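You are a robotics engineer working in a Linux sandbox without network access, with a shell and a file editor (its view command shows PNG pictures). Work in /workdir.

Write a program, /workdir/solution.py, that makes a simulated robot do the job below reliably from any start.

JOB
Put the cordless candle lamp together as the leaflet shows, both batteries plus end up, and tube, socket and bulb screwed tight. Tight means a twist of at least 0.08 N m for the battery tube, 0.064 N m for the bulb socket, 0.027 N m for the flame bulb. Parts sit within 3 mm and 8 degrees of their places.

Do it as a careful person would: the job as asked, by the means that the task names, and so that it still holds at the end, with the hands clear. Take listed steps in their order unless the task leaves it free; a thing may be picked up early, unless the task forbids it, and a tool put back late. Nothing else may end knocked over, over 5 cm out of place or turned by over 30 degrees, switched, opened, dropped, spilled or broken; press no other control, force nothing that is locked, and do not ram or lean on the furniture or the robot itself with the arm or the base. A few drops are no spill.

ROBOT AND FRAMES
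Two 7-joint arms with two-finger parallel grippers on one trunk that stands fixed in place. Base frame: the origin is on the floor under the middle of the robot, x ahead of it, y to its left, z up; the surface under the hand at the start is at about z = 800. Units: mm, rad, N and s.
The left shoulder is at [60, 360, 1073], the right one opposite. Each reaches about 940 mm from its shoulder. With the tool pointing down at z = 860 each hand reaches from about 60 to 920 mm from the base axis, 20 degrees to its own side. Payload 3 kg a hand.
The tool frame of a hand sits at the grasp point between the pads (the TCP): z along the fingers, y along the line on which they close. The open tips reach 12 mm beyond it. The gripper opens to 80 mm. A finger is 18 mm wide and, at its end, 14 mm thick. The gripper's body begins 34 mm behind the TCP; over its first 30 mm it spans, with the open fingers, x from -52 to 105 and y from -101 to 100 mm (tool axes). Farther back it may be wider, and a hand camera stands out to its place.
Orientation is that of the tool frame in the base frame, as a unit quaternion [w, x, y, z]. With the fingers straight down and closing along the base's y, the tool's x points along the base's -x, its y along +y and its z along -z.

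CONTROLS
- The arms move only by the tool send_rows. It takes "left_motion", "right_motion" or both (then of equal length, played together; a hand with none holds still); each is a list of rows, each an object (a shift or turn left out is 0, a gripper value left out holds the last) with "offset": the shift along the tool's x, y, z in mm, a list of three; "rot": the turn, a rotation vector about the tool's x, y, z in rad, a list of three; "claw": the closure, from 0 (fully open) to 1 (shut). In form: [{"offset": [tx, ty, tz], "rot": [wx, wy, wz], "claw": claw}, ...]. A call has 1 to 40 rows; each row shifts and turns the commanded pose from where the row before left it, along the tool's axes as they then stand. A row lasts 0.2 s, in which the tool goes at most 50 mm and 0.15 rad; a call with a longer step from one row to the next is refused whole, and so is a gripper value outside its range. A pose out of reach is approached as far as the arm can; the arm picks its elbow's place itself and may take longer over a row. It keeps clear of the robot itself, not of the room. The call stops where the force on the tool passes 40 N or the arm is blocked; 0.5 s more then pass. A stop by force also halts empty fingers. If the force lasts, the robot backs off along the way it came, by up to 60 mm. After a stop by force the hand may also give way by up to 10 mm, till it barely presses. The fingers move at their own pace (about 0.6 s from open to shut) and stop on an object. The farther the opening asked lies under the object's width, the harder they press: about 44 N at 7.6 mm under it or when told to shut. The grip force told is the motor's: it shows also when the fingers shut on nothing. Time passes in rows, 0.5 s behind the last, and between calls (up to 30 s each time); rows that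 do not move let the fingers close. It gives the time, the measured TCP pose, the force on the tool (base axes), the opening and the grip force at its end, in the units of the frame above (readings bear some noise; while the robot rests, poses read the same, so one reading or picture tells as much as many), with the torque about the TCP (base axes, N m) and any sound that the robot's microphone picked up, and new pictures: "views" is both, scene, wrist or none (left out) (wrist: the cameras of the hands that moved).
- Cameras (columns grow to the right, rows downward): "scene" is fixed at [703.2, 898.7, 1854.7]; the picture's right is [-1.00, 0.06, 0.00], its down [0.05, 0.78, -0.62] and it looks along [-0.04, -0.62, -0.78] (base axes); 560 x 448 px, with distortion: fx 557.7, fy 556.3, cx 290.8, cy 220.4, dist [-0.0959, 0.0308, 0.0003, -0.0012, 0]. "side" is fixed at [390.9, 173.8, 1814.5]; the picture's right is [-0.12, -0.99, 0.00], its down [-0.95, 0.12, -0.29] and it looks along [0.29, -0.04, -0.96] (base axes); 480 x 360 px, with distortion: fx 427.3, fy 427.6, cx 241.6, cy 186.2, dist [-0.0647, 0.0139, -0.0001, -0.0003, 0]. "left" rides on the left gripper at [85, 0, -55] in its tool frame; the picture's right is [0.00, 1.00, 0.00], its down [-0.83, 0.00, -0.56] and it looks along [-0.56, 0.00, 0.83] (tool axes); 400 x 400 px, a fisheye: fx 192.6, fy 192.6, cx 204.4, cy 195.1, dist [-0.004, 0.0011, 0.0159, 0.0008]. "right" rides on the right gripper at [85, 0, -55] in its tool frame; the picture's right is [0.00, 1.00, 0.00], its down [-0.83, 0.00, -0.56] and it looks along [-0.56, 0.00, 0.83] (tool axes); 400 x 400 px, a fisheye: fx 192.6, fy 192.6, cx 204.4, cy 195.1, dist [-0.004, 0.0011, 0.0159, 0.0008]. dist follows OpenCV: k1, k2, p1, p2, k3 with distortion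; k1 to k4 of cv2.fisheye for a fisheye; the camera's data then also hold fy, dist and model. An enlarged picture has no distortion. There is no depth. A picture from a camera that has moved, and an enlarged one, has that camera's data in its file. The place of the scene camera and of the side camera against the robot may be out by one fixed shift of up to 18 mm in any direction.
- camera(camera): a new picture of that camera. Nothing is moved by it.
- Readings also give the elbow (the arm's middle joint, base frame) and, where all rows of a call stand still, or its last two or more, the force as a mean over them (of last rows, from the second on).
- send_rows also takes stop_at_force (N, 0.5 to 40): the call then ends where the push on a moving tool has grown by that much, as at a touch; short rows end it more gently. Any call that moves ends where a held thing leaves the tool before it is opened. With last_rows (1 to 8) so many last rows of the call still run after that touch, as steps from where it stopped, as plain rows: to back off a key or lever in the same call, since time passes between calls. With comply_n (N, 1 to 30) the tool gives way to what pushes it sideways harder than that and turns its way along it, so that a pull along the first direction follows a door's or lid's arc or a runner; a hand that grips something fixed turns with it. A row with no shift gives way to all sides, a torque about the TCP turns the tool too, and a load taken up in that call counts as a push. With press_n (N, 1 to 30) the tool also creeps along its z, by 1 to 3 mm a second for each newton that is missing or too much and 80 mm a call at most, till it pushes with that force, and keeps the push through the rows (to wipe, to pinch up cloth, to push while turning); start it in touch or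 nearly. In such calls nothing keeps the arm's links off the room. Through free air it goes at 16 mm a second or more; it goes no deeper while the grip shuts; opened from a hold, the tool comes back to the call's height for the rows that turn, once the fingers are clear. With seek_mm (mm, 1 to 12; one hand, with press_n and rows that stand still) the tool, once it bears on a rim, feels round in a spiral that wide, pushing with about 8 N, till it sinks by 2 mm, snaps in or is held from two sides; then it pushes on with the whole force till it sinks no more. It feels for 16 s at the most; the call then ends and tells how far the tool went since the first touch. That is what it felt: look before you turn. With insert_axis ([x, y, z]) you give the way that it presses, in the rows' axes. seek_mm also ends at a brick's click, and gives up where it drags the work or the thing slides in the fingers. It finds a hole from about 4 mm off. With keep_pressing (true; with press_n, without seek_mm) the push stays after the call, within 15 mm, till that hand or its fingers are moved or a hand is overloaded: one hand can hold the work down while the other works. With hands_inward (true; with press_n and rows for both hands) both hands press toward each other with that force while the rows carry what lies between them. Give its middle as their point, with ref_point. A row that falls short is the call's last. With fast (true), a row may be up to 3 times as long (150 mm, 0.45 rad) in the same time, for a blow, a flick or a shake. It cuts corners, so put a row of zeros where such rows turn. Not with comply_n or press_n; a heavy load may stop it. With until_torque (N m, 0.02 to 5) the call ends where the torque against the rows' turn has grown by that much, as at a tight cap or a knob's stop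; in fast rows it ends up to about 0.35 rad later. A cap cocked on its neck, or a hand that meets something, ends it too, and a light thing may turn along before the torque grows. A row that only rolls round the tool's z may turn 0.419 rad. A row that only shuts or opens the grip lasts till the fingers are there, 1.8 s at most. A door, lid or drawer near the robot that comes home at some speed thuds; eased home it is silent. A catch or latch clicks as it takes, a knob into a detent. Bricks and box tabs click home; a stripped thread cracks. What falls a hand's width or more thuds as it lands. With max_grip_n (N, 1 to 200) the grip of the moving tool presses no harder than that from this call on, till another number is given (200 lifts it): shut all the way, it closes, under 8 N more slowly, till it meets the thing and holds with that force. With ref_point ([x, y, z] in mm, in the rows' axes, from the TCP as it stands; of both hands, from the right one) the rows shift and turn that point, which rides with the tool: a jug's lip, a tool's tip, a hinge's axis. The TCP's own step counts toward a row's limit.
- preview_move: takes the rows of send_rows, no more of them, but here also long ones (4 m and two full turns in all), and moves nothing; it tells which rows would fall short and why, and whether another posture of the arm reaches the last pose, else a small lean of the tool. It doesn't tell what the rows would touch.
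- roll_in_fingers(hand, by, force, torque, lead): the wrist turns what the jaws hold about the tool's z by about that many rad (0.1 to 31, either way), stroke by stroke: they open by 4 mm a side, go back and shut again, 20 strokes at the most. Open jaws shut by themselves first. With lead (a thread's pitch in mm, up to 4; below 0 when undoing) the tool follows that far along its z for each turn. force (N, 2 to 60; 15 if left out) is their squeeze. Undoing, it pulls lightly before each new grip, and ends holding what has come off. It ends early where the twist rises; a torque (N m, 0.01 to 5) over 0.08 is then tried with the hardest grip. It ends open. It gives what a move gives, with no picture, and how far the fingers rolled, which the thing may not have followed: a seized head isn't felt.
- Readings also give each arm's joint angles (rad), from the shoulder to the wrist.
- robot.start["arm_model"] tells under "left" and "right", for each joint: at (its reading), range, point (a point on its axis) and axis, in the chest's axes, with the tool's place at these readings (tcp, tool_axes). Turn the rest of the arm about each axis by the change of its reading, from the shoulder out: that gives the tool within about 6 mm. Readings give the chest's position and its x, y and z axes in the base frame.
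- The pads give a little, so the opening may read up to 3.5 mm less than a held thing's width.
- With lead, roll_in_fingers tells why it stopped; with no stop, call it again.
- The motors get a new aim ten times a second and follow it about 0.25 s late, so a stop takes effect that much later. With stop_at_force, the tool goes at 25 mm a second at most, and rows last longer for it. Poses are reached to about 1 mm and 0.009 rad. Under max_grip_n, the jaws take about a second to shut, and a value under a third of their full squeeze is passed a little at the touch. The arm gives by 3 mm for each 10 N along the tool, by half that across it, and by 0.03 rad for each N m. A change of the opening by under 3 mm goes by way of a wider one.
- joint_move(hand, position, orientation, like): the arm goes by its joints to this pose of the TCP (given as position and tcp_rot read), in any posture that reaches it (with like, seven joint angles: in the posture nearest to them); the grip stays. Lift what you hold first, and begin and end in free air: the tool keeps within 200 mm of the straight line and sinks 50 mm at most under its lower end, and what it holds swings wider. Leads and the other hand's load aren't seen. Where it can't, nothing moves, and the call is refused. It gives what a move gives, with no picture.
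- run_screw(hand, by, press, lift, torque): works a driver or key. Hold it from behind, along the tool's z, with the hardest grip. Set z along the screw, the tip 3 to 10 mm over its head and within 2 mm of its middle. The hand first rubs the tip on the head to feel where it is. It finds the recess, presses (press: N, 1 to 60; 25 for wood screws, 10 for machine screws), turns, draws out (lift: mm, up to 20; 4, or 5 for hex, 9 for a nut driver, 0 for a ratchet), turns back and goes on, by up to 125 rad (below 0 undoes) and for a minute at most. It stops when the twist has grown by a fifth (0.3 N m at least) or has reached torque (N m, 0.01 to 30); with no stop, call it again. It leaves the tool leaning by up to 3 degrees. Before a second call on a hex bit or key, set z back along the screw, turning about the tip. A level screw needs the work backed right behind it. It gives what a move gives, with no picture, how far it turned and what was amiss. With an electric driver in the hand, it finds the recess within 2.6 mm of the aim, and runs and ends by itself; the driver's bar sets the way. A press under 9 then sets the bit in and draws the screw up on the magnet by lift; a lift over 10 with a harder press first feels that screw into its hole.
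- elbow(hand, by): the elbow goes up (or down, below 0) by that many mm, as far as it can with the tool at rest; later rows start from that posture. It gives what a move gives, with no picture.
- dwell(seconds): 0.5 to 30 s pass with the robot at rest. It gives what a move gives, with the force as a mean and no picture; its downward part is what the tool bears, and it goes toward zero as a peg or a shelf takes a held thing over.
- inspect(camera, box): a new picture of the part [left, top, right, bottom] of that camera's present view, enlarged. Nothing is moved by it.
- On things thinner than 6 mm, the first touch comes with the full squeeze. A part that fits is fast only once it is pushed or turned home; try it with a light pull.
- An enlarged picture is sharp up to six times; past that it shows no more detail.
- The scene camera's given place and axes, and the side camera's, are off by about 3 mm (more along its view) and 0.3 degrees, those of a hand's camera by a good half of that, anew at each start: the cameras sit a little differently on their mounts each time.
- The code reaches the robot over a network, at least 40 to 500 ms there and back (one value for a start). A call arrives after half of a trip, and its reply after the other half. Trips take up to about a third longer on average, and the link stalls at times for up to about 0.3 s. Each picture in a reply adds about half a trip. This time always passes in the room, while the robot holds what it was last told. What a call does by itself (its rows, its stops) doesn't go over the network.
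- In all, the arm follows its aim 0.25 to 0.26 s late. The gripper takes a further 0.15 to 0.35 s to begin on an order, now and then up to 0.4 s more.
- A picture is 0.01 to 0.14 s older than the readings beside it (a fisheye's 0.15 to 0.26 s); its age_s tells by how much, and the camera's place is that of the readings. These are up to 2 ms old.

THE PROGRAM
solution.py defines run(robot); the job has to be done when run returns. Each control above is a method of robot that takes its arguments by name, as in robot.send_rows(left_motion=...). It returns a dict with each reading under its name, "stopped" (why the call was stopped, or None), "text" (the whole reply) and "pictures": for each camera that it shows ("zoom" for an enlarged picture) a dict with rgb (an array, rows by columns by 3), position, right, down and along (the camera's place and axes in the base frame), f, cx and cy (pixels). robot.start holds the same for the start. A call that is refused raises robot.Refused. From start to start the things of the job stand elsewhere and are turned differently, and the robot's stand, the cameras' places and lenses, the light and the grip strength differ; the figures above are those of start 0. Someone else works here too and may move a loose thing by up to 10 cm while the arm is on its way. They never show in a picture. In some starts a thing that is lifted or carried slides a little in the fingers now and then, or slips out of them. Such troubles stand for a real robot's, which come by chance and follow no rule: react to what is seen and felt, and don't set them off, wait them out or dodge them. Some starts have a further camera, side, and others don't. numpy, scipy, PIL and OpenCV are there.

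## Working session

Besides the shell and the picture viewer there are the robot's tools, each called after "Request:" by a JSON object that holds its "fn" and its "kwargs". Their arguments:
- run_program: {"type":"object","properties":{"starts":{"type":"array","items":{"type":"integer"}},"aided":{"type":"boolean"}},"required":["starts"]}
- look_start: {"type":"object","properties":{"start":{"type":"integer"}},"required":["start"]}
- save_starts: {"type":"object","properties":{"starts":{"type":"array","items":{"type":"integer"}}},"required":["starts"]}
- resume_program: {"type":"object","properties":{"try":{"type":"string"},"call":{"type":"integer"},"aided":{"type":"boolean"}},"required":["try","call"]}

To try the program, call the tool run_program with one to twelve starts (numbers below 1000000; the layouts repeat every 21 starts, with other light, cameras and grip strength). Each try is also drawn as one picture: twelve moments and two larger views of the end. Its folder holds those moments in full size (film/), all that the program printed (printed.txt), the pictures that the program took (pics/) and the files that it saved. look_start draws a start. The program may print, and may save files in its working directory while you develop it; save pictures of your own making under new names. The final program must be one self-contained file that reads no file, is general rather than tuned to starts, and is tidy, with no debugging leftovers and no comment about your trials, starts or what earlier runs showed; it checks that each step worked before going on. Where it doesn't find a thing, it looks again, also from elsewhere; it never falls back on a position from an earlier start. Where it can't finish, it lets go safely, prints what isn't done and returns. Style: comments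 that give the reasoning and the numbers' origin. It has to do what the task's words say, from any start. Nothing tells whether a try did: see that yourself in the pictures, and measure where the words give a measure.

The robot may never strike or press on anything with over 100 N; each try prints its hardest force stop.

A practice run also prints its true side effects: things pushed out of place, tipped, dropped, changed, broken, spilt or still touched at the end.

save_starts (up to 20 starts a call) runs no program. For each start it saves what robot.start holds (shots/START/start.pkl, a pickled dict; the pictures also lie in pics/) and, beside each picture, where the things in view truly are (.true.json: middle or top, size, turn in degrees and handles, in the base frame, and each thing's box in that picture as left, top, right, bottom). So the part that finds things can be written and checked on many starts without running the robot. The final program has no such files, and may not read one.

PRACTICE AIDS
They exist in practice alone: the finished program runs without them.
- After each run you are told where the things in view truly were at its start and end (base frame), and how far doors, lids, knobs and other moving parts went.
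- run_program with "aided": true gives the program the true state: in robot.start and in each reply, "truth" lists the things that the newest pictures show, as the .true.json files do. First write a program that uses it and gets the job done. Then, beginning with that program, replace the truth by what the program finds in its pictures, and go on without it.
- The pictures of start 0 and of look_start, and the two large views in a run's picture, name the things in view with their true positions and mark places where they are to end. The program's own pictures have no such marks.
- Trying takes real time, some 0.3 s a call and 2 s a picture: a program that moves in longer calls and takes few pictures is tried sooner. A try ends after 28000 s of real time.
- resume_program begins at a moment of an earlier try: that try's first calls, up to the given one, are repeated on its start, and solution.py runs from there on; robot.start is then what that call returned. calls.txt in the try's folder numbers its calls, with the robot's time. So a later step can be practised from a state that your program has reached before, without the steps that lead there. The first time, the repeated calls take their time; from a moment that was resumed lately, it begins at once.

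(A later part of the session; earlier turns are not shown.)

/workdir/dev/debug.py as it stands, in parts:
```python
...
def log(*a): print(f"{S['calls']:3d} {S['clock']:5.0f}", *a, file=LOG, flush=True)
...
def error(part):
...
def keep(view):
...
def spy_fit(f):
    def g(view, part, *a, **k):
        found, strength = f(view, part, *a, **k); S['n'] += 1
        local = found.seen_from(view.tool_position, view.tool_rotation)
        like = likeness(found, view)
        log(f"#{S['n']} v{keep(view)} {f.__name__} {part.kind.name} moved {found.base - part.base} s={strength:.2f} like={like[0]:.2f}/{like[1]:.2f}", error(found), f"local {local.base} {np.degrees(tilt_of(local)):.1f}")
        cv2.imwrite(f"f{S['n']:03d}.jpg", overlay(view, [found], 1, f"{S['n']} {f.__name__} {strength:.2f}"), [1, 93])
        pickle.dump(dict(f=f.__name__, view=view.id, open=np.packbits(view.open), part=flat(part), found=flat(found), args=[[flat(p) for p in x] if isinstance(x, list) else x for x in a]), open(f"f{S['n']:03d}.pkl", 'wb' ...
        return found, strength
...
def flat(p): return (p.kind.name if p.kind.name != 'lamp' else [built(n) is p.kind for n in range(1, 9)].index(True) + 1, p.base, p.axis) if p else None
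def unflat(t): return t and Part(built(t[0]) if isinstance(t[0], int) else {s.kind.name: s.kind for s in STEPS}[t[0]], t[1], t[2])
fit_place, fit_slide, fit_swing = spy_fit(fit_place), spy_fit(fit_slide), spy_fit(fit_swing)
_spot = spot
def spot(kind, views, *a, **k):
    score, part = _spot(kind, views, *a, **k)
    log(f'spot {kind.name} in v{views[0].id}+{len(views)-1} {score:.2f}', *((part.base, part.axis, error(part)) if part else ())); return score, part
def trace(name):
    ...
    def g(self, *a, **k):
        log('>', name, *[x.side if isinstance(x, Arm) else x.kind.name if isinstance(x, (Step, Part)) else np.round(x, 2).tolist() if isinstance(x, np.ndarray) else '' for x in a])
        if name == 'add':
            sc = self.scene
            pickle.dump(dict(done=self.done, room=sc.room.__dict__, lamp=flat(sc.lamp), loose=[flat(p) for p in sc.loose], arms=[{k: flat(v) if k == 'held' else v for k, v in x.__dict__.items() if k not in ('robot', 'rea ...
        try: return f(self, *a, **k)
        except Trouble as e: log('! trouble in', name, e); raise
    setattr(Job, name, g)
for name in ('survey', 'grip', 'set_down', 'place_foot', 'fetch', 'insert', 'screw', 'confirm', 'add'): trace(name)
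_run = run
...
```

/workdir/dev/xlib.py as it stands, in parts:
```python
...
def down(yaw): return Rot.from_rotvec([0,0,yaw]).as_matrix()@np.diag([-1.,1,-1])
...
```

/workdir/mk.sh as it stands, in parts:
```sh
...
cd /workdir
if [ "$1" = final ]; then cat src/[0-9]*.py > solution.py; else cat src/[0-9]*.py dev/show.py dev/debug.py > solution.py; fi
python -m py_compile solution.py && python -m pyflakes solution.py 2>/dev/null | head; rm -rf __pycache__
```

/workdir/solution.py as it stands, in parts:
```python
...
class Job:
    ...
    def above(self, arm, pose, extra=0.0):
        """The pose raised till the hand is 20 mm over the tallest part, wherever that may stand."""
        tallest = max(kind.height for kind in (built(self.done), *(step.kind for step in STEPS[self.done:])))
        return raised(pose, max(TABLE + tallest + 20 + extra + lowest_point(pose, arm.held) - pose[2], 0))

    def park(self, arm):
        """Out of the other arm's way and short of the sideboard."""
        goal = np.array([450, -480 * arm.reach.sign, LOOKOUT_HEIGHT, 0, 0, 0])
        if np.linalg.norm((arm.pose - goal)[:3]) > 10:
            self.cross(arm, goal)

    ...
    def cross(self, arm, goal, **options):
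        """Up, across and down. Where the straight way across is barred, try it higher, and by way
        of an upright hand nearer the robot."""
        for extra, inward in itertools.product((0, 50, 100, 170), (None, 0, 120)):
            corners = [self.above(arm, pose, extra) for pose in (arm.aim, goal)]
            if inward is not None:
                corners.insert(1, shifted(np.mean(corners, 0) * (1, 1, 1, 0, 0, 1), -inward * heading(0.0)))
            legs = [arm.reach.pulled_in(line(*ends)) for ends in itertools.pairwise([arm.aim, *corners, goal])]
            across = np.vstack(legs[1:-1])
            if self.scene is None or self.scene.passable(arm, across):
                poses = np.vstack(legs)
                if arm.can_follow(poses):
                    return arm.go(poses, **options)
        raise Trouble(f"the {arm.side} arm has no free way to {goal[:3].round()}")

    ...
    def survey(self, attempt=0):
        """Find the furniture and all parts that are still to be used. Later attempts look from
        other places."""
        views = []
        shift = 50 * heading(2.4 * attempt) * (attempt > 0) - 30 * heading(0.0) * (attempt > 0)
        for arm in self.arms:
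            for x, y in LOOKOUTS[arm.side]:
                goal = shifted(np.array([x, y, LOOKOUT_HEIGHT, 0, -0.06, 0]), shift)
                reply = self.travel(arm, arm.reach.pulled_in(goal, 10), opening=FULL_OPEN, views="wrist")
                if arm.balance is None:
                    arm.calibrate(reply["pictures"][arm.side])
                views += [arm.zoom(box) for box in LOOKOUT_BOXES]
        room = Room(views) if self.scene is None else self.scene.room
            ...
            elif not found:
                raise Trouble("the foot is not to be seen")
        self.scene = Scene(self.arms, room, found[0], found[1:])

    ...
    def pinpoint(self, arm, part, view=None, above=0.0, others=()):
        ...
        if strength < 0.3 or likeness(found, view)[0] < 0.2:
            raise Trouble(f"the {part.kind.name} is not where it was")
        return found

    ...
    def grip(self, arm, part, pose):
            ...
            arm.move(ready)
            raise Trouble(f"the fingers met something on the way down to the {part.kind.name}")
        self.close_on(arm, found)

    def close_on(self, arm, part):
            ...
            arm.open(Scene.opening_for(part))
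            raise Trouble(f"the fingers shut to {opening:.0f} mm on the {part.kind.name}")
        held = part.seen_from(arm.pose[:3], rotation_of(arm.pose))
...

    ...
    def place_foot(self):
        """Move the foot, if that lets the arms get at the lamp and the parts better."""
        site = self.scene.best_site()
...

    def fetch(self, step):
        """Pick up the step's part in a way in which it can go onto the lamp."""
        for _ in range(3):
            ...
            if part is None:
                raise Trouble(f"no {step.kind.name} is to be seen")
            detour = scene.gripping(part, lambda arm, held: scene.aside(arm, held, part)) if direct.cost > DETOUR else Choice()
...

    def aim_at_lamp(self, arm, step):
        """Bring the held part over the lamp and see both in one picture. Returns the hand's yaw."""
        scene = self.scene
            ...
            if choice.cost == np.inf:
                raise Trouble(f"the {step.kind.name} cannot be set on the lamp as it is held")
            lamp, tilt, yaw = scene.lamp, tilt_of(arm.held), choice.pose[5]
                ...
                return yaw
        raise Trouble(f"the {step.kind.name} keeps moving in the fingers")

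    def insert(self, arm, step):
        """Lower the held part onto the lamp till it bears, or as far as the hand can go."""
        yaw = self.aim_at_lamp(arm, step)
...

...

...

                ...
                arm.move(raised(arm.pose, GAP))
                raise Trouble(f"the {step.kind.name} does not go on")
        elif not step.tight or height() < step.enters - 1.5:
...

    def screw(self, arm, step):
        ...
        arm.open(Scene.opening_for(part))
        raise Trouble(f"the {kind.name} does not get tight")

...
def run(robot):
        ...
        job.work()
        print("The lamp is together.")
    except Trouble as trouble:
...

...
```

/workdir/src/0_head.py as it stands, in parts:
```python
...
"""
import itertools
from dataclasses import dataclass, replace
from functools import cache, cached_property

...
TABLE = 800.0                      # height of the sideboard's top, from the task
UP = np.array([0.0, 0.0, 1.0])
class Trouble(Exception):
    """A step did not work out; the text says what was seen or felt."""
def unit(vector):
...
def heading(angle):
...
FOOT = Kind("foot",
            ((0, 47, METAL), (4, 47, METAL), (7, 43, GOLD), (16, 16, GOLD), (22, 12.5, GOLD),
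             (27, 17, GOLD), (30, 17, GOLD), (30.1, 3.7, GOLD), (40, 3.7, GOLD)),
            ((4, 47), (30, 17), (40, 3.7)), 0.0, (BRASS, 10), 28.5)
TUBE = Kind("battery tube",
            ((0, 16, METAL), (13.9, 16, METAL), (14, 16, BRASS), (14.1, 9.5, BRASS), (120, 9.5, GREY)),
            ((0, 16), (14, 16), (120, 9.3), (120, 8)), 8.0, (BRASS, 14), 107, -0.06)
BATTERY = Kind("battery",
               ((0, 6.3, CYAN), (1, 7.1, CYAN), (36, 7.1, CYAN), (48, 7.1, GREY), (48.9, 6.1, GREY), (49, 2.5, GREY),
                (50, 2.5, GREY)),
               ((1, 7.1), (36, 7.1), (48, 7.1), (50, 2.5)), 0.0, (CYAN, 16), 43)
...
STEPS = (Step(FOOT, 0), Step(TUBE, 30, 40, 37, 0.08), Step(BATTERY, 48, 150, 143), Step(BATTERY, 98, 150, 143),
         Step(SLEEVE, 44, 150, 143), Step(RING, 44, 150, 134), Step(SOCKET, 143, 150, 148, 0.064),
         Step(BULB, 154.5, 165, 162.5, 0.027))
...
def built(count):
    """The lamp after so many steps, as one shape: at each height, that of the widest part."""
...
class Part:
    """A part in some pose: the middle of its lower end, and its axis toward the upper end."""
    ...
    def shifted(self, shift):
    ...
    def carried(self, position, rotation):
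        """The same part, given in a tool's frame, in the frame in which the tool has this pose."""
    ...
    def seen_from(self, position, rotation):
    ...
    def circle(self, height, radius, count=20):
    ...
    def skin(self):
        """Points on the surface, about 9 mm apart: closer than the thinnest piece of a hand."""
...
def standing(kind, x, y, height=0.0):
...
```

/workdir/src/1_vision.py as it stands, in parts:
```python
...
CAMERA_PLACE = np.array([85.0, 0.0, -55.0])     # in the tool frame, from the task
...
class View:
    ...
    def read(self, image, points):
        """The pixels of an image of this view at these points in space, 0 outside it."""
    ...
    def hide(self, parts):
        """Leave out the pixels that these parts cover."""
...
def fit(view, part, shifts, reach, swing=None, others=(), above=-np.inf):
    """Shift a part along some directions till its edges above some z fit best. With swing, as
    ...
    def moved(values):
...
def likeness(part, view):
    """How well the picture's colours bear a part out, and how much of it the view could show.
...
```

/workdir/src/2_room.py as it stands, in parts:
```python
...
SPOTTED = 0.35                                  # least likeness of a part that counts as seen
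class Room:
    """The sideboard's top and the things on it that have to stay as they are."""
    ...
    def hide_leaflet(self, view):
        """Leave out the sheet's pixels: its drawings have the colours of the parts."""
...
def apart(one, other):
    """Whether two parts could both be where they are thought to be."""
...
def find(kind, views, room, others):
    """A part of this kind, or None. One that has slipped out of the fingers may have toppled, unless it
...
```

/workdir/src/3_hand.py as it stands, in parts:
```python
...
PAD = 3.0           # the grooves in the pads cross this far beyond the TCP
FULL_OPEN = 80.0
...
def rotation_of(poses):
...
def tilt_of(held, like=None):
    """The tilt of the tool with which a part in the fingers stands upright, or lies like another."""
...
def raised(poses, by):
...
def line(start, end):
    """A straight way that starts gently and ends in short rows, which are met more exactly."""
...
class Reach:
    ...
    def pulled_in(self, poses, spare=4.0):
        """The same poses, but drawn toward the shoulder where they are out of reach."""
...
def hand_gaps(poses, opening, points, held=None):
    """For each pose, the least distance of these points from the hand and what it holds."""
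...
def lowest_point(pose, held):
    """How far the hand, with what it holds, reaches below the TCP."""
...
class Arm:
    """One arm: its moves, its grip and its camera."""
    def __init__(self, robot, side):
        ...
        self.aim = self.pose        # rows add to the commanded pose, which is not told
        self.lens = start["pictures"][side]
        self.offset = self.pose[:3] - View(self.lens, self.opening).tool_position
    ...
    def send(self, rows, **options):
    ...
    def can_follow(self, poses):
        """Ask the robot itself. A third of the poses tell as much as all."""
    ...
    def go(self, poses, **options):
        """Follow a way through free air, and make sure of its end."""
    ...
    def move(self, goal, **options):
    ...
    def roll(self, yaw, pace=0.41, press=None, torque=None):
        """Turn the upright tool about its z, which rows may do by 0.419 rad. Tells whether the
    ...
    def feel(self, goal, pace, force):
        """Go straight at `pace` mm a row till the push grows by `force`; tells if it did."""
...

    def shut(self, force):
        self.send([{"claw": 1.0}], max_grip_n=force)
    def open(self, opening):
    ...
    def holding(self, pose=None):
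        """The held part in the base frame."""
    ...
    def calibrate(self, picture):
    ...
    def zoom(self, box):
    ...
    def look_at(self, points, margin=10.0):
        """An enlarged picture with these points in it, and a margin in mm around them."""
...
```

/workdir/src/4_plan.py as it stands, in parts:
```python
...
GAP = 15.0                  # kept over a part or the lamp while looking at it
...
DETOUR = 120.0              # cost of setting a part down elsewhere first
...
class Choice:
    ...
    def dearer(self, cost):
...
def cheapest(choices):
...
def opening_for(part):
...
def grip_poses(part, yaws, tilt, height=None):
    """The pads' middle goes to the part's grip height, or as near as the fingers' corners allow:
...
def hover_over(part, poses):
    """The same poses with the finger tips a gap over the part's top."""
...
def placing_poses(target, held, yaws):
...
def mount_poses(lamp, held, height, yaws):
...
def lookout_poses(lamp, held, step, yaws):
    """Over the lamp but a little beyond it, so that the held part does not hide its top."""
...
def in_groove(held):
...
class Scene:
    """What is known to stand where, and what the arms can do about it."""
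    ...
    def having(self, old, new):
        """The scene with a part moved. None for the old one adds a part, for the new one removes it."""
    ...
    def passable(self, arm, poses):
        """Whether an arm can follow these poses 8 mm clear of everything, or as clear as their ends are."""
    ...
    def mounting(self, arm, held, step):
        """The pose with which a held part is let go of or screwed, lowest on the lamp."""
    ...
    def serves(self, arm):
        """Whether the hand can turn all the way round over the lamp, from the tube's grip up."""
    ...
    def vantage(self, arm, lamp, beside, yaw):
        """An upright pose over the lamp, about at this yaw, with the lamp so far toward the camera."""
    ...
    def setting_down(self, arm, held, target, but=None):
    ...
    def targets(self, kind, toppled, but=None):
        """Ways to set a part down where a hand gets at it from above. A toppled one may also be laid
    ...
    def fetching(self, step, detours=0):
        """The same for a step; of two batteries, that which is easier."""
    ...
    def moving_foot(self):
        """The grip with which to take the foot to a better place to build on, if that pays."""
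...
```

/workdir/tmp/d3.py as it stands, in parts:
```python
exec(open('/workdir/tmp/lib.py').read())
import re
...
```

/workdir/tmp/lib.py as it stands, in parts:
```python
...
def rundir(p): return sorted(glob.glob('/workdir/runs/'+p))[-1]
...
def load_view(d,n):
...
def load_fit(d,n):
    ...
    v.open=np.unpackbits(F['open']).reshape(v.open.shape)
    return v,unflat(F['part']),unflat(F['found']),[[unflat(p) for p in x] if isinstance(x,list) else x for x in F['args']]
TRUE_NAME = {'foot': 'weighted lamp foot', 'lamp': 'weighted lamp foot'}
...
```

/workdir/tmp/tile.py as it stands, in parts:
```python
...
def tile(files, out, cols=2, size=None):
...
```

```bash
cd /workdir; cat > src/5_job.py <<'E'


# ---------------------------------------------------------------------------------------------
# The job
# ---------------------------------------------------------------------------------------------

# From these places, 60 mm over the leaflet's top edge, the hand cameras see all that the arms
# reach; the two boxes are the halves of the wide picture that look past the fingers.
LOOKOUTS = {"right": ((730, -330), (710, -90)), "left": ((710, 110), (700, 350))}
LOOKOUT_HEIGHT = 1130.0
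LOOKOUT_BOXES = ([55, 45, 235, 225], [175, 45, 355, 225])
GRIP = 30.0
TOUCH = 4.0             # eight times the noise of the force readings
SEATED = 2.5            # the task allows 3 mm; a part's height is seen to half a mm
ATTEMPTS = 9


class Job:
    def __init__(self, robot):
        self.robot = robot
        self.arms = [Arm(robot, side) for side in LOOKOUTS]
        self.scene = None
        self.done = 1           # steps of the leaflet; the first is the foot itself
        self.attempt = 0        # at the present step
        self.offers = 0         # how often the part that was last picked up has been brought to the lamp

    @property
    def holder(self):
        return next((arm for arm in self.arms if arm.held), None)

    def on_lamp(self, step):
        """Whether the step's part has been left on the lamp: it went there and is nowhere else."""
        needed = sum(later.kind is step.kind for later in STEPS[self.done:])
        return self.offers and not self.holder and sum(part.kind is step.kind for part in self.scene.loose) < needed

    # Getting about

    def above(self, arm, pose, extra=0.0):
        """The pose raised till the hand is 20 mm over the tallest part, wherever that may stand."""
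        tallest = max(built(min(self.done + 1, len(STEPS))).height + 5, TUBE.height)
        return raised(pose, max(TABLE + tallest + 20 + extra + lowest_point(pose, arm.held) - pose[2], 0))

    def park(self, arm):
        """Out of the other arm's way and short of the sideboard."""
        goal = np.array([450, -480 * arm.reach.sign, LOOKOUT_HEIGHT, 0, 0, 0])
        if np.linalg.norm((arm.pose - goal)[:3]) > 10:
            self.cross(arm, goal)

    def travel(self, arm, goal, **options):
        for other in self.arms:
            if other is not arm:
                self.park(other)
        return self.cross(arm, goal, **options)

    def cross(self, arm, goal, **options):
        """Up, across and down. Where the straight way across is barred, try it higher, and by way
        of an upright hand nearer the robot."""
        for extra, inward in itertools.product((0, 50, 100, 170), (None, 0, 120)):
            corners = [self.above(arm, pose, extra) for pose in (arm.aim, goal)]
            if inward is not None:
                corners.insert(1, shifted(np.mean(corners, 0) * (1, 1, 1, 0, 0, 1), -inward * heading(0.0)))
            legs = [arm.reach.pulled_in(line(*ends)) for ends in itertools.pairwise([arm.aim, *corners, goal])]
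            across = np.vstack([legs[0][-1], *legs[1:-1]])
            if self.scene is None or self.scene.passable(arm, across):
                poses = np.vstack(legs)
                if arm.can_follow(poses):
                    return arm.go(poses, **options)
        raise Trouble(f"the {arm.side} arm has no free way to {goal[:3].round()}")

    # Looking

    def survey(self):
        """Find the furniture and all parts that are still to be used. Later attempts look from
        other places."""
        views = []
        shift = (50 * heading(2.4 * self.attempt) - 30 * heading(0.0)) * (self.attempt > 1)
        for arm in self.arms:
            for x, y in LOOKOUTS[arm.side]:
                goal = shifted(np.array([x, y, LOOKOUT_HEIGHT, 0, -0.06, 0]), shift)
                reply = self.travel(arm, arm.reach.pulled_in(goal, 10), opening=FULL_OPEN, views="wrist")
                if arm.balance is None:
                    arm.calibrate(reply["pictures"][arm.side])
                views += [arm.zoom(box) for box in LOOKOUT_BOXES]
        room = Room(views) if self.scene is None else self.scene.room
        for view in views:
            room.hide_leaflet(view)
        # The part in hand before may be on the lamp by now.
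        counts = range(self.done, self.done + 1 + bool(self.offers))
        score, lamp = max((spot([standing(built(count), 0, 0)], views, room, []) for count in counts), key=lambda pair: pair[0])
        if score < SPOTTED:
            raise Trouble("the foot is not to be seen")
        found = [lamp]
        # Large parts first: their brass and grey would otherwise pass for small ones.
        for kind in sorted((step.kind for step in STEPS[self.done:]), key=lambda kind: -kind.height * kind.widest):
            found += filter(None, [find(kind, views, room, found)])
        self.scene = Scene(self.arms, room, replace(lamp, kind=built(self.done)), found[1:])

    def refresh(self, arm, picture):
        """Check the parts near the hand, and look for any that someone has moved. Tells if one was."""
        before, gone, view = self.scene, [], arm.view(picture)
        before.room.hide_leaflet(view)
        view.hide([arm.holding()] if arm.held else [])
        for part in sorted(before.parts, key=lambda part: np.linalg.norm(part.base - view.eye)):
            score, shown = likeness(part, view)
            if shown > 0.5 and score < SPOTTED and np.linalg.norm((part.base - arm.pose[:3])[:2]) < 200:
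                gone.append(part)
            else:
                view.hide([part])
        for part in gone:
            score, found = spot([part], [view], before.room, [other for other in before.parts if other not in gone])
            if score > SPOTTED:
                self.scene = self.scene.having(part, found)
        return self.scene is not before

    def pinpoint(self, arm, part, view=None, above=-np.inf):
        """A part's exact place on the table, from its edges above some z in an enlarged picture."""
        view = view or arm.look_at(part.skin)
        others = [other for other in self.scene.parts if apart(other, part)]
        swing = None if part.upright else (UP, part.kind.height / 2, 0.3)
        found, strength = fit(view, part, np.eye(3)[:2], 8, swing, others, above)
        if strength < 0.3 or likeness(found, view)[0] < 0.2:
            raise Trouble(f"the {part.kind.name} is not where it was")
        return found

    def measure_held(self, arm, view):
        """See how the part lies in the fingers now, and tell whether it could be made out. It may have
        slid along itself; that it has swung as well has to show clearly to be believed."""
        tool = view.tool_position, view.tool_rotation
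        part, height = arm.held.carried(*tool), (PAD * UP - arm.held.base) @ arm.held.axis
        slid = fit(view, part, [part.axis], 8)
        swung = fit(view, part, [part.axis], 8, (tool[1][:, 1], height, 0.25))
        part, strength = swung if swung[1] > slid[1] + 0.05 else slid
        if strength > 0.22:
            arm.held = part.seen_from(*tool)
        return strength > 0.22

    def examine(self, step, arm, beside=0.0):
        """Look at the lamp from above, with an arm that can work there; each attempt does so from
        another side. Returns that arm, the picture, and the whole lamp as it should now be."""
        arm = next((other for other in (arm, *self.arms) if other and self.scene.serves(other)), arm or self.arms[0])
        lamp = replace(self.scene.lamp, kind=built(self.done + 1))
        pose = self.scene.vantage(arm, lamp, beside, arm.aim[5] + 0.9 * arm.reach.sign * (self.attempt % 4))
        if np.linalg.norm((pose - arm.aim)[:2]) < 5 and np.linalg.norm(arm.aim[3:5]) < 0.05:
            arm.move(raised(arm.aim, pose[2] - arm.aim[2]))
            arm.move(pose)
        else:
            self.travel(arm, pose, opening=opening_for(step))
        view = arm.look_at(lamp.skin)
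        lamp = self.pinpoint(arm, lamp, view)
        self.scene.lamp = replace(lamp, kind=built(self.done))
        return arm, view, lamp

    def height_on_lamp(self, step, view):
        """The step's part as it sits on the lamp. It cannot be lower than its seat."""
        part = standing(step.kind, *self.scene.lamp.base[:2], step.seat + 6)
        part, strength = fit(view, part, [UP], 7, others=[self.scene.lamp])
        if strength < 0.3:
            raise Trouble(f"the {step.kind.name} is not to be seen on the lamp")
        return part

    # Handling

    def take(self, arm, part, pose):
        """Go down to a part whose place is known exactly, and grip it."""
        ready = raised(hover_over(part, pose), 4 - GAP)
        arm.move(ready, opening=opening_for(part))
        if arm.feel(pose, 5 if part.upright else 2, TOUCH) and arm.pose[2] > pose[2] + 2.5:
            arm.move(ready)
            raise Trouble(f"the fingers met something on the way down to the {part.kind.name}")
        self.close_on(arm, part)

    def close_on(self, arm, part):
        arm.shut(GRIP)
        if not -4 < arm.opening - part.kind.width < 2:
            opening = arm.opening
            arm.open(opening_for(part))
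            raise Trouble(f"the fingers shut to {opening:.0f} mm on the {part.kind.name}")
        held = part.seen_from(arm.pose[:3], rotation_of(arm.pose))
        # The fingers bring it to their middle plane, and a slim part into the groove next to it.
        pivot = held.at((PAD * UP - held.base) @ held.axis) * (1, 0, 1)
        axis = unit(held.axis * (1, 0, 1))
        arm.held = Part(part.kind, pivot - axis * ((pivot - held.base) @ held.axis), axis)
        if abs(tilt_of(held)) < 0.03:
            arm.held = Part(part.kind, held.base * (part.kind.width > 30, 0, 1), -UP)

    def pick_up(self, choice):
        """Pick a part up as chosen, unless the view from over it shows that things have been moved."""
        arm, part = choice.arm, choice.part
        hover = hover_over(part, choice.pose)
        arm.shunned.append(choice.pose)         # till it has worked
        reply = self.travel(arm, arm.reach.pulled_in(self.above(arm, hover)), opening=opening_for(part), views="wrist")
        if not self.refresh(arm, reply["pictures"][arm.side]):
            arm.move(hover)
            found = self.pinpoint(arm, part)
            veer = 0.0 if part.upright else np.cross(part.axis, found.axis)[2]
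            held = part.seen_from(choice.pose[:3], rotation_of(choice.pose))
            self.take(arm, found, placing_poses(found, held, choice.pose[5] + veer))
            self.scene, self.offers = self.scene.having(part, None), 0
        arm.shunned.pop()

    def set_down(self, arm, target):
        """Put the held part on the table, and see how it is there."""
        choice = self.scene.setting_down(arm, arm.held, target, self.scene.lamp if target.kind is FOOT else None)
        if choice.cost == np.inf:
            return self.put_aside(arm)
        self.travel(arm, raised(choice.pose, 30.0))
        seen = target.upright and self.measure_held(arm, arm.look_at(arm.holding().skin))
        pose = placing_poses(target, arm.held, choice.pose[5])
        arm.move(raised(pose, 5.0 if seen else 15.0))
        if not arm.feel(raised(pose, -8.0), 1.0, TOUCH):
            raise Trouble(f"the {target.kind.name} did not meet the table")
        arm.open(opening_for(target))
        arm.move(hover_over(target, arm.aim))
        self.scene = self.scene.having(None, self.pinpoint(arm, target))

    def put_aside(self, arm):
        kind = arm.held.kind
        but = self.scene.lamp if kind is FOOT else None
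        best = cheapest(self.scene.setting_down(arm, arm.held, target, but).dearer(DETOUR * (not target.upright))
                        for target in self.scene.targets(kind, abs(tilt_of(arm.held)) > 0.5, but))
        if best.cost == np.inf:
            raise Trouble(f"there is no place to set the {kind.name} down")
        self.set_down(arm, best.target)

    def place_foot(self):
        """Move the foot, if that lets the arms get at the lamp and the parts better."""
        while not self.holder and (choice := self.scene.moving_foot()):
            self.pick_up(choice)
        if self.holder:
            self.set_down(self.holder, choice.target)

    def fetch(self, step):
        """Pick up the step's part in a way in which it can go onto the lamp."""
        for _ in range(6):
            if not any(part.kind is step.kind for part in self.scene.loose):
                raise Trouble(f"no {step.kind.name} is to be seen")
            choice = self.scene.fetching(step, detours=2)
            if choice.cost == np.inf:
                break
            self.pick_up(choice)
            if self.holder and choice.target is None:
                return
            if self.holder:
                self.set_down(self.holder, choice.target)
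        raise Trouble(f"there is no way to bring the {step.kind.name} to the lamp")

    def aim_at_lamp(self, arm, step):
        """Bring the held part over the lamp and see both in one picture. Returns the hand's yaw."""
        for _ in range(4):
            choice = self.scene.mounting(arm, arm.held, step)
            if choice.cost == np.inf:
                raise Trouble(f"the {step.kind.name} cannot be set on the lamp as it is held")
            lamp, tilt, yaw = self.scene.lamp, tilt_of(arm.held), choice.pose[5]
            self.travel(arm, lookout_poses(lamp, arm.held, step, yaw))
            # The lamp's top tells its place best, unless the camera is about level with it.
            top = TABLE + (lamp.kind.height - 45) * (tilt < 0.55)
            view = arm.look_at(np.vstack([arm.holding().skin, lamp.skin[lamp.skin[:, 2] > top]]))
            if not self.measure_held(arm, view):
                raise Trouble(f"the {step.kind.name} is not to be made out in the fingers")
            if abs(tilt_of(arm.held) - tilt) < 0.07:
                view.hide([arm.holding()])
                try:
                    self.scene.lamp = self.pinpoint(arm, lamp, view, top)
                    return yaw
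                except Trouble:
                    if not self.refresh(arm, self.robot.camera(camera=arm.side)["pictures"][arm.side]):
                        raise
        raise Trouble(f"the {step.kind.name} keeps moving in the fingers")

    def insert(self, arm, step):
        """Lower the held part onto the lamp till it bears, or as far as the hand can go."""
        self.offers += 1
        yaw = self.aim_at_lamp(arm, step)
        lamp, held = self.scene.lamp, arm.held

        def at(height):
            return mount_poses(lamp, held, height, yaw)

        def height():
            return arm.holding().base[2] - TABLE

        arm.move(at(step.meets + 8))
        arm.move(at(step.meets + 3))
        lowest = self.scene.lowest(held, step)
        if arm.feel(at(step.enters - 2), 1.5, TOUCH) and height() > step.enters:
            arm.seek(-held.axis)
            if height() > step.enters:
                arm.move(raised(arm.pose, GAP))
                raise Trouble(f"the {step.kind.name} does not go on")
        elif not step.tight or height() < step.enters - 1.5:
            arm.feel(raised(arm.aim, lowest - (lowest == step.seat) * 3 - height()), 4, TOUCH)
        self.scene.lamp = standing(lamp.kind, *arm.holding().base[:2])
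        if not (step.tight and in_groove(held) and self.scene.serves(arm)):
            part = arm.holding()
            arm.open(opening_for(part))
            arm.move(arm.reach.pulled_in(hover_over(part, arm.aim)))

    def take_on_lamp(self, step, arm):
        """Grip the step's part from straight above where it sits on the lamp."""
        arm, view, _ = self.examine(step, arm)
        part = self.height_on_lamp(step, view)
        pose = grip_poses(part, arm.reach.yaws(part.base).max(), 0.0)
        if hand_gaps(pose[None], part.kind.width, self.scene.lamp.skin) < 1:
            raise Trouble(f"the fingers do not reach the {step.kind.name} on the lamp")
        arm.move(hover_over(part, pose), opening=opening_for(part))
        self.take(arm, part, pose)
        return arm

    def screw(self, arm, step):
        """Screw the part that is held on the lamp tight, stroke by stroke, and let go of it."""
        scene, kind = self.scene, step.kind
        yaws = arm.reach.yaws(scene.lamp.base)
        # The press holds the foot on the table against the twist: 0.02 N m for each N. The twist
        # exceeds what is asked by three times the noise of its readings.
        press, twist = 120 * step.tight + 3, step.tight + 0.07
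        for stroke in range(8):     # the threads have three turns, which take five strokes
            if stroke:
                arm.roll(yaws.max())
                arm.move(grip_poses(part, yaws.max(), 0.0))
                self.close_on(arm, part)
            try:
                # A quick stroke also feels the foot's inertia, so a slow one has the last word.
                tight = (arm.roll(yaws.min(), press=press, torque=twist)
                         and arm.roll(max(arm.aim[5] - 0.8, yaws.min() - 0.2), 0.08, press, twist))
                if np.linalg.norm((arm.pose[:3] - scene.lamp.base)[:2]) > 2:
                    scene.lamp = standing(scene.lamp.kind, *arm.pose[:2])
                part = standing(kind, *scene.lamp.base[:2], max(arm.holding().base[2] - TABLE, step.seat))
            finally:
                arm.open(opening_for(step))
            if tight:
                return
        raise Trouble(f"the {kind.name} does not get tight")

    def confirm(self, step, arm):
        """See that the step's part sits at its height. A battery shows from straight over the tube."""
        arm, view, lamp = self.examine(step, arm, CAMERA_PLACE[0] * (step.kind is BATTERY))
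        if step.kind is BATTERY:
            view = arm.look_at(lamp.circle(lamp.kind.height, 10), 3)
            seated = nub_strength(view, standing(BATTERY, *lamp.base[:2], step.seat + 1)) > 0.43
        else:
            seated = likeness(lamp, view)[0] > 0.5 and self.height_on_lamp(step, view).base[2] < TABLE + step.seat + SEATED
        if not seated:
            raise Trouble(f"the {step.kind.name} does not sit as it should")
        self.scene.lamp = lamp

    def add(self, step):
        """One step of the leaflet, from wherever an earlier attempt at it has left things."""
        if self.done == 1 and not self.holder and not self.offers and not any(map(self.scene.serves, self.arms)):
            self.place_foot()
        if self.on_lamp(step) and not step.tight and self.attempt % 3 == 0:
            self.take_on_lamp(step, None)       # two looks have found it amiss: set it on anew
        elif not self.holder and not self.on_lamp(step):
            self.fetch(step)
        arm = self.holder
        if arm:
            self.insert(arm, step)
        if step.tight:
            arm = self.holder or self.take_on_lamp(step, arm)
            self.screw(arm, step)
        self.confirm(step, arm)
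        self.done, self.offers = self.done + 1, 0

    def persist(self, action, *arguments):
        """Try an action till it works. After a mishap a part in hand is offered to the lamp once
        more; otherwise it is put aside, and everything is looked at anew."""
        for self.attempt in range(ATTEMPTS):
            try:
                if self.holder and self.offers != 1:
                    self.put_aside(self.holder)
                if not self.holder and (self.attempt or self.scene is None):
                    self.survey()
                return action(*arguments)
            except (Trouble, self.robot.Refused) as trouble:
                print(f"Step {self.done + 1}, attempt {self.attempt + 1}: {trouble}.")
        raise Trouble("too many attempts")

    def withdraw(self):
        """Let go of what is still held, on the table, and take the hands away."""
        for arm in sorted(self.arms, key=lambda arm: -arm.pose[0]):
            for _ in range(3):
                with suppress(Trouble, self.robot.Refused):
                    if arm.held:
                        self.put_aside(arm)
                    self.park(arm)
                    break


def run(robot):
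    job = Job(robot)
    with suppress(Trouble):
        job.persist(job.place_foot)
        for step in STEPS[1:]:
            job.persist(job.add, step)
    job.withdraw()
    missing = ", ".join(step.kind.name for step in STEPS[job.done:])
    print(f"Not done: {missing}." if missing else "The lamp is together.")
E
python - <<'E'
def sub(p,*pairs):
    s=open(p).read()
    for a,b in pairs:
        assert s.count(a)==1,(p,a,s.count(a))
        s=s.replace(a,b)
    open(p,'w').write(s)
sub('src/0_head.py',("import itertools\n","import itertools\nfrom contextlib import suppress\n"))
sub('src/3_hand.py',("""    def shut(self, force):""","""    def seek(self, direction):
        \"\"\"Feel for an opening within 3 mm, pushing along a direction in the tool frame.\"\"\"
        self.send([{}] * 2, press_n=6, seek_mm=3, insert_axis=direction.tolist())
        self.aim = self.pose

    def shut(self, force):"""))
s=open('dev/debug.py').read()
s=s.replace("fit_place, fit_slide, fit_swing = spy_fit(fit_place), spy_fit(fit_slide), spy_fit(fit_swing)","""fit = spy_fit(fit)
_nub = nub_strength
def nub_strength(view, battery):
    s = _nub(view, battery); S['n'] += 1; log(f"#{S['n']} v{keep(view)} nub {battery.base} {s:.2f}"); return s""")
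s=s.replace("{f.__name__} {part.kind.name} moved","fit{len(a[0])}{'s' if len(a) > 2 and a[2] else ''} {part.kind.name} moved")
s=s.replace("args=[[flat(p) for p in x] if isinstance(x, list) else x for x in a]","args=[[flat(p) if isinstance(p, Part) else p for p in x] if isinstance(x, list) else x for x in a]")
s=s.replace("""def spot(kind, views, *a, **k):
    score, part = _spot(kind, views, *a, **k)
    log(f'spot {kind.name}""","""def spot(models, views, *a, **k):
    score, part = _spot(models, views, *a, **k)
    log(f'spot {models[0].kind.name}""")
s=s.replace("*((part.base, part.axis, error(part)) if part else ())","*((part.base, part.axis.round(2).tolist(), error(part)) if part else ())")
s=s.replace("('survey', 'grip', 'set_down', 'place_foot', 'fetch', 'insert', 'screw', 'confirm', 'add')","('survey', 'pick_up', 'take_on_lamp', 'put_aside', 'set_down', 'place_foot', 'fetch', 'insert', 'screw', 'confirm', 'add', 'withdraw')")
s=s.replace("if isinstance(x, np.ndarray) else '' for x in a])","if isinstance(x, np.ndarray) else f'{x.arm.side} {x.part.kind.name} cost {x.cost:.0f} {np.round(x.pose, 2).tolist()} -> {flat(x.target)}' if isinstance(x, Choice) else '' for x in a])")
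s=s.replace("if name == 'add':","if name in ('add', 'fetch'):")
open('dev/debug.py','w').write(s)
s=open('tmp/lib.py').read()
s=s.replace("[[unflat(p) for p in x] if isinstance(x,list)","[[unflat(p) if isinstance(p,tuple) else p for p in x] if isinstance(x,list)")
open('tmp/lib.py','w').write(s)
E
./mk.sh
```

```text
(no output)
```

Request:
{"fn": "run_program", "kwargs": {"starts": [66], "aided": true}}

```text
start 66: the program ran to its end; ended at 584 s after 289 calls; force stops 0; side effects: none; picture: runs/022_start66/film.png
truly, at the start (base frame, mm): weighted lamp foot middle [861.0, -317.0, 820.0], turned 85.0 degrees; battery middle [956.0, -198.0, 825.0], turned 152.0 degrees; battery middle [655.0, 26.0, 825.0], turned 101.0 degrees; candle sleeve middle [766.0, -112.0, 848.0], turned -88.0 degrees; holly ring middle [668.0, -128.0, 808.0], turned 73.0 degrees; battery tube middle [804.0, -187.0, 860.0], turned 105.0 degrees; bulb socket middle [657.0, 171.0, 811.0], turned -147.0 degrees; flame bulb middle [680.0, -34.0, 829.0], turned -93.0 degrees; leaflet middle [837.0, 186.0, 933.0], turned -83.0 degrees; drilled parts block middle [730.0, -300.0, 810.0], turned -90.0 degrees
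truly, at the end (base frame, mm): weighted lamp foot middle [846.0, -375.0, 820.0], turned 46.0 degrees; battery middle [847.0, -375.0, 923.0], turned 110.0 degrees; battery middle [846.0, -375.0, 873.0], turned 131.0 degrees; candle sleeve middle [847.0, -375.0, 892.0], turned -26.0 degrees; holly ring middle [846.0, -376.0, 852.0], turned 94.0 degrees; battery tube middle [846.0, -375.0, 890.0], turned 131.0 degrees; bulb socket middle [846.0, -375.0, 954.0], turned -104.0 degrees; flame bulb middle [846.0, -375.0, 984.0], turned -56.0 degrees
truly, parts that move: top wrapping sideboard drawer slides from 0 (shut) to 308 (open) mm: 0 at the start, 0 to 0 on the way, 0 at the end; right wrapping sideboard door turns from 0 (shut) to 108 (open) degrees: 0 at the start, 0 to 0 on the way, 0 at the end; middle wrapping sideboard drawer slides from 0 (shut) to 308 (open) mm: 0 at the start, 0 to 0 on the way, 0 at the end
Step 2, attempt 1: the foot left the fingers.
The lamp is together.
robot time 584 s, calls 289, real 596 s
```

```bash
cd /workdir; python - <<'E'
import re
L=open('runs/022_start66/log.txt').read().splitlines()
for l in L:
    if ' . ' in l:
        m=re.search(r'\. (.) n=(\d+).*?(\[[-\d. ]*\]) F.* j (.*?) sw (\S+)',l)
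        if m and (int(m[2])>16 or abs(float(m[5]))>0.5) and 'press_n' not in l: print(l[:3],m[1],m[3],m[4],'sw',m[5])
    elif 'spot' not in l and ('fit' not in l or 'fit1 ' in l) and '> add' not in l and '> fetch' not in l: print(l[:150])
E
```

```text
  0     0 > survey
  2 l [ 449.3  480.6 1131.1] -0.00 -0.49 -0.26 2.39 -0.13 1.23 -0.19 sw 0.15
 12 r [ 448.8 -478.9 1130.1] -0.06 -0.49 -0.21 2.40 -0.11 1.22 -0.21 sw -0.12
 14 l [ 709.6  111.2 1129.9] 0.30 0.42 0.09 1.35 -0.06 1.31 0.40 sw 0.03
 20    26 > place_foot
 20    26 > pick_up right foot cost 42 [861.25, -317.39, 832.47, -0.15, -0.09, 2.13] -> ('foot', array([ 837., -371.,  800.]), array([0., 0., 1.]))
 24 r [ 860.5 -317.9  989.2] 0.09 0.95 -0.01 0.84 -0.15 1.28 -2.00 sw -0.05
 29    73 > set_down right foot
 31 r [ 859.4 -318.7  999.1] 0.08 0.93 0.02 0.86 -0.18 1.28 -2.00 sw -0.05
 31    75 ! trouble in set_down the foot left the fingers
 31    75 ! trouble in place_foot the foot left the fingers
 31    75 > survey
 33 r [ 729.9 -331.7 1129.7] 0.23 0.33 -0.23 1.50 0.07 1.26 0.00 sw 0.06
 41 r [ 451.6 -480.5 1126.6] 0.19 -0.51 -0.42 2.39 -0.21 1.23 -0.11 sw -0.26
 44 l [ 711.3  110.  1130.7] 0.26 0.43 0.15 1.34 -0.09 1.32 0.42 sw 0.08
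 50    98 > place_foot
 50    98 > pick_up right foot cost 42 [858.09, -319.54, 832.47, -0.15, -0.09, 2.13] -> ('foot', array([ 837., -371.,  800.]), array([0., 0., 1.]))
 54 r [ 855.4 -317.4  989.7] 0.21 0.92 -0.24 0.92 0.04 1.24 -2.08 sw 0.20
 60   136 > set_down right foot
 62 r [ 837.  -370.2  861.5] 0.21 1.07 -0.35 0.97 0.15 1.17 -1.40 sw 0.31
 63   142 #3 v21 fit1 foot moved [ 0.  -0.   0.3] s=0.56 like=0.92/0.80 err [-0.3  0.3  0.6] tilt 0/0 local [-4.7 -0.  31.5] -10.0
 68   148 > pick_up right battery tube cost 1 [805.99, -186.4, 910.0, 0.0, -0.0, 1.09] -> None
 70 r [ 808.3 -185.9  986.2] 0.41 0.85 -0.31 1.03 0.25 1.29 -0.95 sw 0.25
 75   161 > insert right battery tube
 77 r [ 837.8 -343.3  965.7] 0.17 0.91 -0.28 0.97 0.23 1.28 -1.61 sw 0.21
 78   167 #7 v25 fit1 battery tube moved [-0.  -0.   0.9] s=0.52 like=0.66/0.92 err [-0.1 -0.3  0.5] tilt 0/0 local [ -0.   0. 109.] 0.0
 81   172 > screw right battery tube
 83 r [ 837.7 -371.3  943.1] 0.33 1.02 -0.66 0.98 0.56 1.30 1.55 sw 0.57
104   222 > confirm battery tube right
107   225 #11 v26 fit1 battery tube moved [ 0.   0.  -5.8] s=0.62 like=0.38/1.00 err [0.3 0.3 0.2] tilt 0/0 local [  0.4  -0.1 146.3] 0.1
107   225 > pick_up right battery cost 1 [654.19, 25.79, 846.0, 0.0, -0.0, 1.44] -> None
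109 r [653.3  26.4 985.5] 0.39 0.59 0.24 1.47 -0.15 1.11 -0.79 sw -0.14
114   238 > insert right battery
116 r [ 830.2 -353.  1012.8] -0.11 0.84 0.21 0.95 -0.17 1.36 -2.00 sw -0.17
117   244 #13 v29 fit1 battery moved [0.  0.  0.1] s=0.47 like=0.91/0.83 err [-1.1 -0.1  0.3] tilt 0/1 local [ 0.   0.  47.3] 0.0
123   255 > confirm battery right
127   258 #17 v31 nub [ 838.1 -371.   849. ] 0.45
127   258 > pick_up right candle sleeve cost 249 [766.17, -110.97, 887.0, 0.0, -0.0, 1.2] -> ('candle sleeve', array([ 672., -371.,  800.]), array([0.
134   271 > set_down right candle sleeve
136 r [ 670.7 -371.1  916. ] -0.01 0.38 -0.01 1.98 0.01 0.78 -0.86 sw -0.00
137   278 #19 v34 fit1 candle sleeve moved [-0.  -0.   0.6] s=0.57 like=0.97/0.92 err [-0.5  0.   0.1] tilt 0/0 local [ 0.   0.  84.8] -0.0
142   285 > pick_up right battery cost 128 [953.83, -196.97, 844.93, 0.14, -0.86, 3.31] -> None
144 r [ 953.7 -196.5  990.4] -0.01 1.08 0.30 0.97 -0.58 0.27 -2.80 sw -0.34
149   301 > insert right battery
151 r [ 820.4 -358.8 1009.1] 0.43 0.55 -0.50 1.74 -0.97 0.28 -1.63 sw 0.23
152   306 #23 v38 fit1 battery moved [ 0. -0. -2.] s=0.60 like=0.51/0.84 err [ 0.  -0.  -2.2] tilt 0/0 local [-33.8   0.   31.7] -50.2
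158   317 > confirm battery right
162   320 #27 v40 nub [ 838.9 -371.   899. ] 0.72
162   320 > pick_up right candle sleeve cost 2 [671.52, -370.59, 887.0, 0.0, -0.0, 0.84] -> None
164 r [ 671.7 -372.2  987. ] 0.08 0.28 -0.11 1.93 0.04 0.93 -0.89 sw 0.04
169   333 > insert right candle sleeve
171 r [ 820.  -355.4 1051.5] -0.04 0.78 0.08 0.96 -0.05 1.41 -2.38 sw -0.07
172   339 #29 v43 fit1 candle sleeve moved [ 0.  -0.   0.1] s=0.69 like=0.88/0.93 err [-0.1 -0.2  0. ] tilt 0/0 local [-0.   0.  87.1] 0.0
176 r [ 839.3 -371.5  931.6] -0.06 0.93 0.08 1.00 -0.07 1.22 -2.40 sw -0.06
178   353 > confirm candle sleeve right
181   356 #33 v44 fit1 candle sleeve moved [ 0.   0.  -4.4] s=0.57 like=0.88/1.00 err [-0.6  0.6  1.6] tilt 0/0 local [ -2.2   0.5 130.9] -0.0
181   356 > pick_up right holly ring cost 1 [668.25, -126.83, 813.5, 0.0, -0.0, 1.23] -> None
183 r [ 667.1 -126.5  985.8] 0.35 0.39 0.02 1.76 -0.01 0.99 -0.85 sw -0.01
188   368 > insert right holly ring
190 r [ 832.7 -333.4  977.4] 0.02 0.86 0.03 1.01 -0.02 1.27 -1.67 sw -0.04
191   374 #35 v47 fit1 holly ring moved [-0.  -0.   0.2] s=0.33 like=0.85/0.80 err [-0.5 -0.8 -0.6] tilt 0/0 local [-0.6 -0.  12.1] -0.0
197   386 > confirm holly ring right
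200   388 #39 v48 fit1 holly ring moved [ 0.   0.  -8.2] s=0.37 like=0.80/1.00 err [-0.8  2.5 -2.9] tilt 0/0 local [ -1.5  -0.7 134.8] -0.2
200   388 > pick_up right bulb socket cost 16 [657.11, 171.89, 814.0, 0.0, -0.0, 0.72] -> None
202 r [ 649.9  166.8 1001.6] 0.73 1.03 -0.01 0.64 0.01 1.47 0.01 sw 0.09
207   403 > insert right bulb socket
209 r [ 832.9 -345.4  978.1] 0.00 0.86 0.03 1.00 -0.02 1.28 -1.68 sw -0.05
210   410 #41 v51 fit1 bulb socket moved [-0.   0.   1.2] s=0.47 like=0.97/0.74 err [-0.5 -0.3  0.8] tilt 0/1 local [-0.  -0.  12.4] 0.0
214   432 > screw right bulb socket
237   483 > confirm bulb socket right
240   486 #45 v52 fit1 bulb socket moved [ 0.   0.  -5.8] s=0.69 like=0.96/1.00 err [-0.7  0.4  0.2] tilt 0/0 local [ 1.8  0.3 48.6] 0.1
240   486 > pick_up right flame bulb cost 34 [681.17, -32.5, 829.5, 0.0, -0.0, 1.17] -> None
242 r [ 680.4  -33.7 1049.6] 0.28 0.52 0.26 1.42 -0.14 1.23 -0.62 sw -0.14
242   493 > pick_up right flame bulb cost 34 [679.16, -33.14, 829.5, 0.0, -0.0, 1.17] -> None
249   504 > insert right flame bulb
251 r [ 838.3 -354.1 1007.5] -0.11 0.90 0.24 0.88 -0.19 1.37 -1.81 sw -0.19
252   511 #47 v56 fit1 flame bulb moved [ 0.   0.  -0.2] s=0.49 like=0.77/0.83 err [ 0.2 -0.1 -0.3] tilt 0/1 local [ 0.  -0.  28.4] 0.0
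258   520 > take_on_lamp flame bulb right
261   522 #51 v57 fit1 flame bulb moved [ 0.   0.  -1.1] s=0.52 like=0.79/1.00 err [-0.1  0.5 -0.1] tilt 0/0 local [ 1.9 -4.  81.2] 0.0
262 r [ 844.8 -374.  1045.7] -0.09 1.07 0.27 0.47 -0.23 1.61 -3.25 sw -2.59
263 r [ 846.1 -374.9 1035. ] -0.10 1.05 0.27 0.54 -0.23 1.57 -3.25 sw -0.55
265   532 > screw right flame bulb
283   574 > confirm flame bulb right
285 r [ 845.6 -374.3 1040. ] 0.02 1.13 -0.16 0.36 0.14 1.65 0.68 sw -3.05
286   577 #53 v58 fit1 flame bulb moved [ 0.   0.  -7.3] s=0.58 like=0.56/1.00 err [ 0.5  0.3 -1.3] tilt 0/0 local [-0.2  0.6 85.7] 0.3
286   577 > withdraw
288 r [ 449.9 -482.9 1131.4] -0.09 -0.47 -0.18 2.39 -0.09 1.23 -0.23 sw -0.11
289   584 END
```

```bash
cd /workdir; grep -n "spot" runs/022_start66/log.txt | tail -2 | cut -c1-200; cat > tmp/d4.py <<'E'
exec(open('/workdir/tmp/lib.py').read())
d=rundir(sys.argv[1]); ims=[]
for n in sys.argv[3:]:
    v=load_view(d,int(n)); im=v.picture['rgb'][:,:,::-1].copy(); ims.append(cv2.resize(im,(400,400)))
tile(ims,'/workdir/tmp/a.png',int(sys.argv[2]))
E
python tmp/d4.py '022*' 3 31 40 48
```

```text
45: 50    98 spot bulb socket in v11+7 0.88 [657.1 171.9 800. ] [0.0, 0.0, 1.0] err [0.1 0.9 0. ] tilt 0/0
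276:242   493 spot flame bulb in v53+0 0.54 [679.2 -33.1 800. ] [0.0, 0.0, 1.0] err [-0.8  0.9  0.5] tilt 0/0
```

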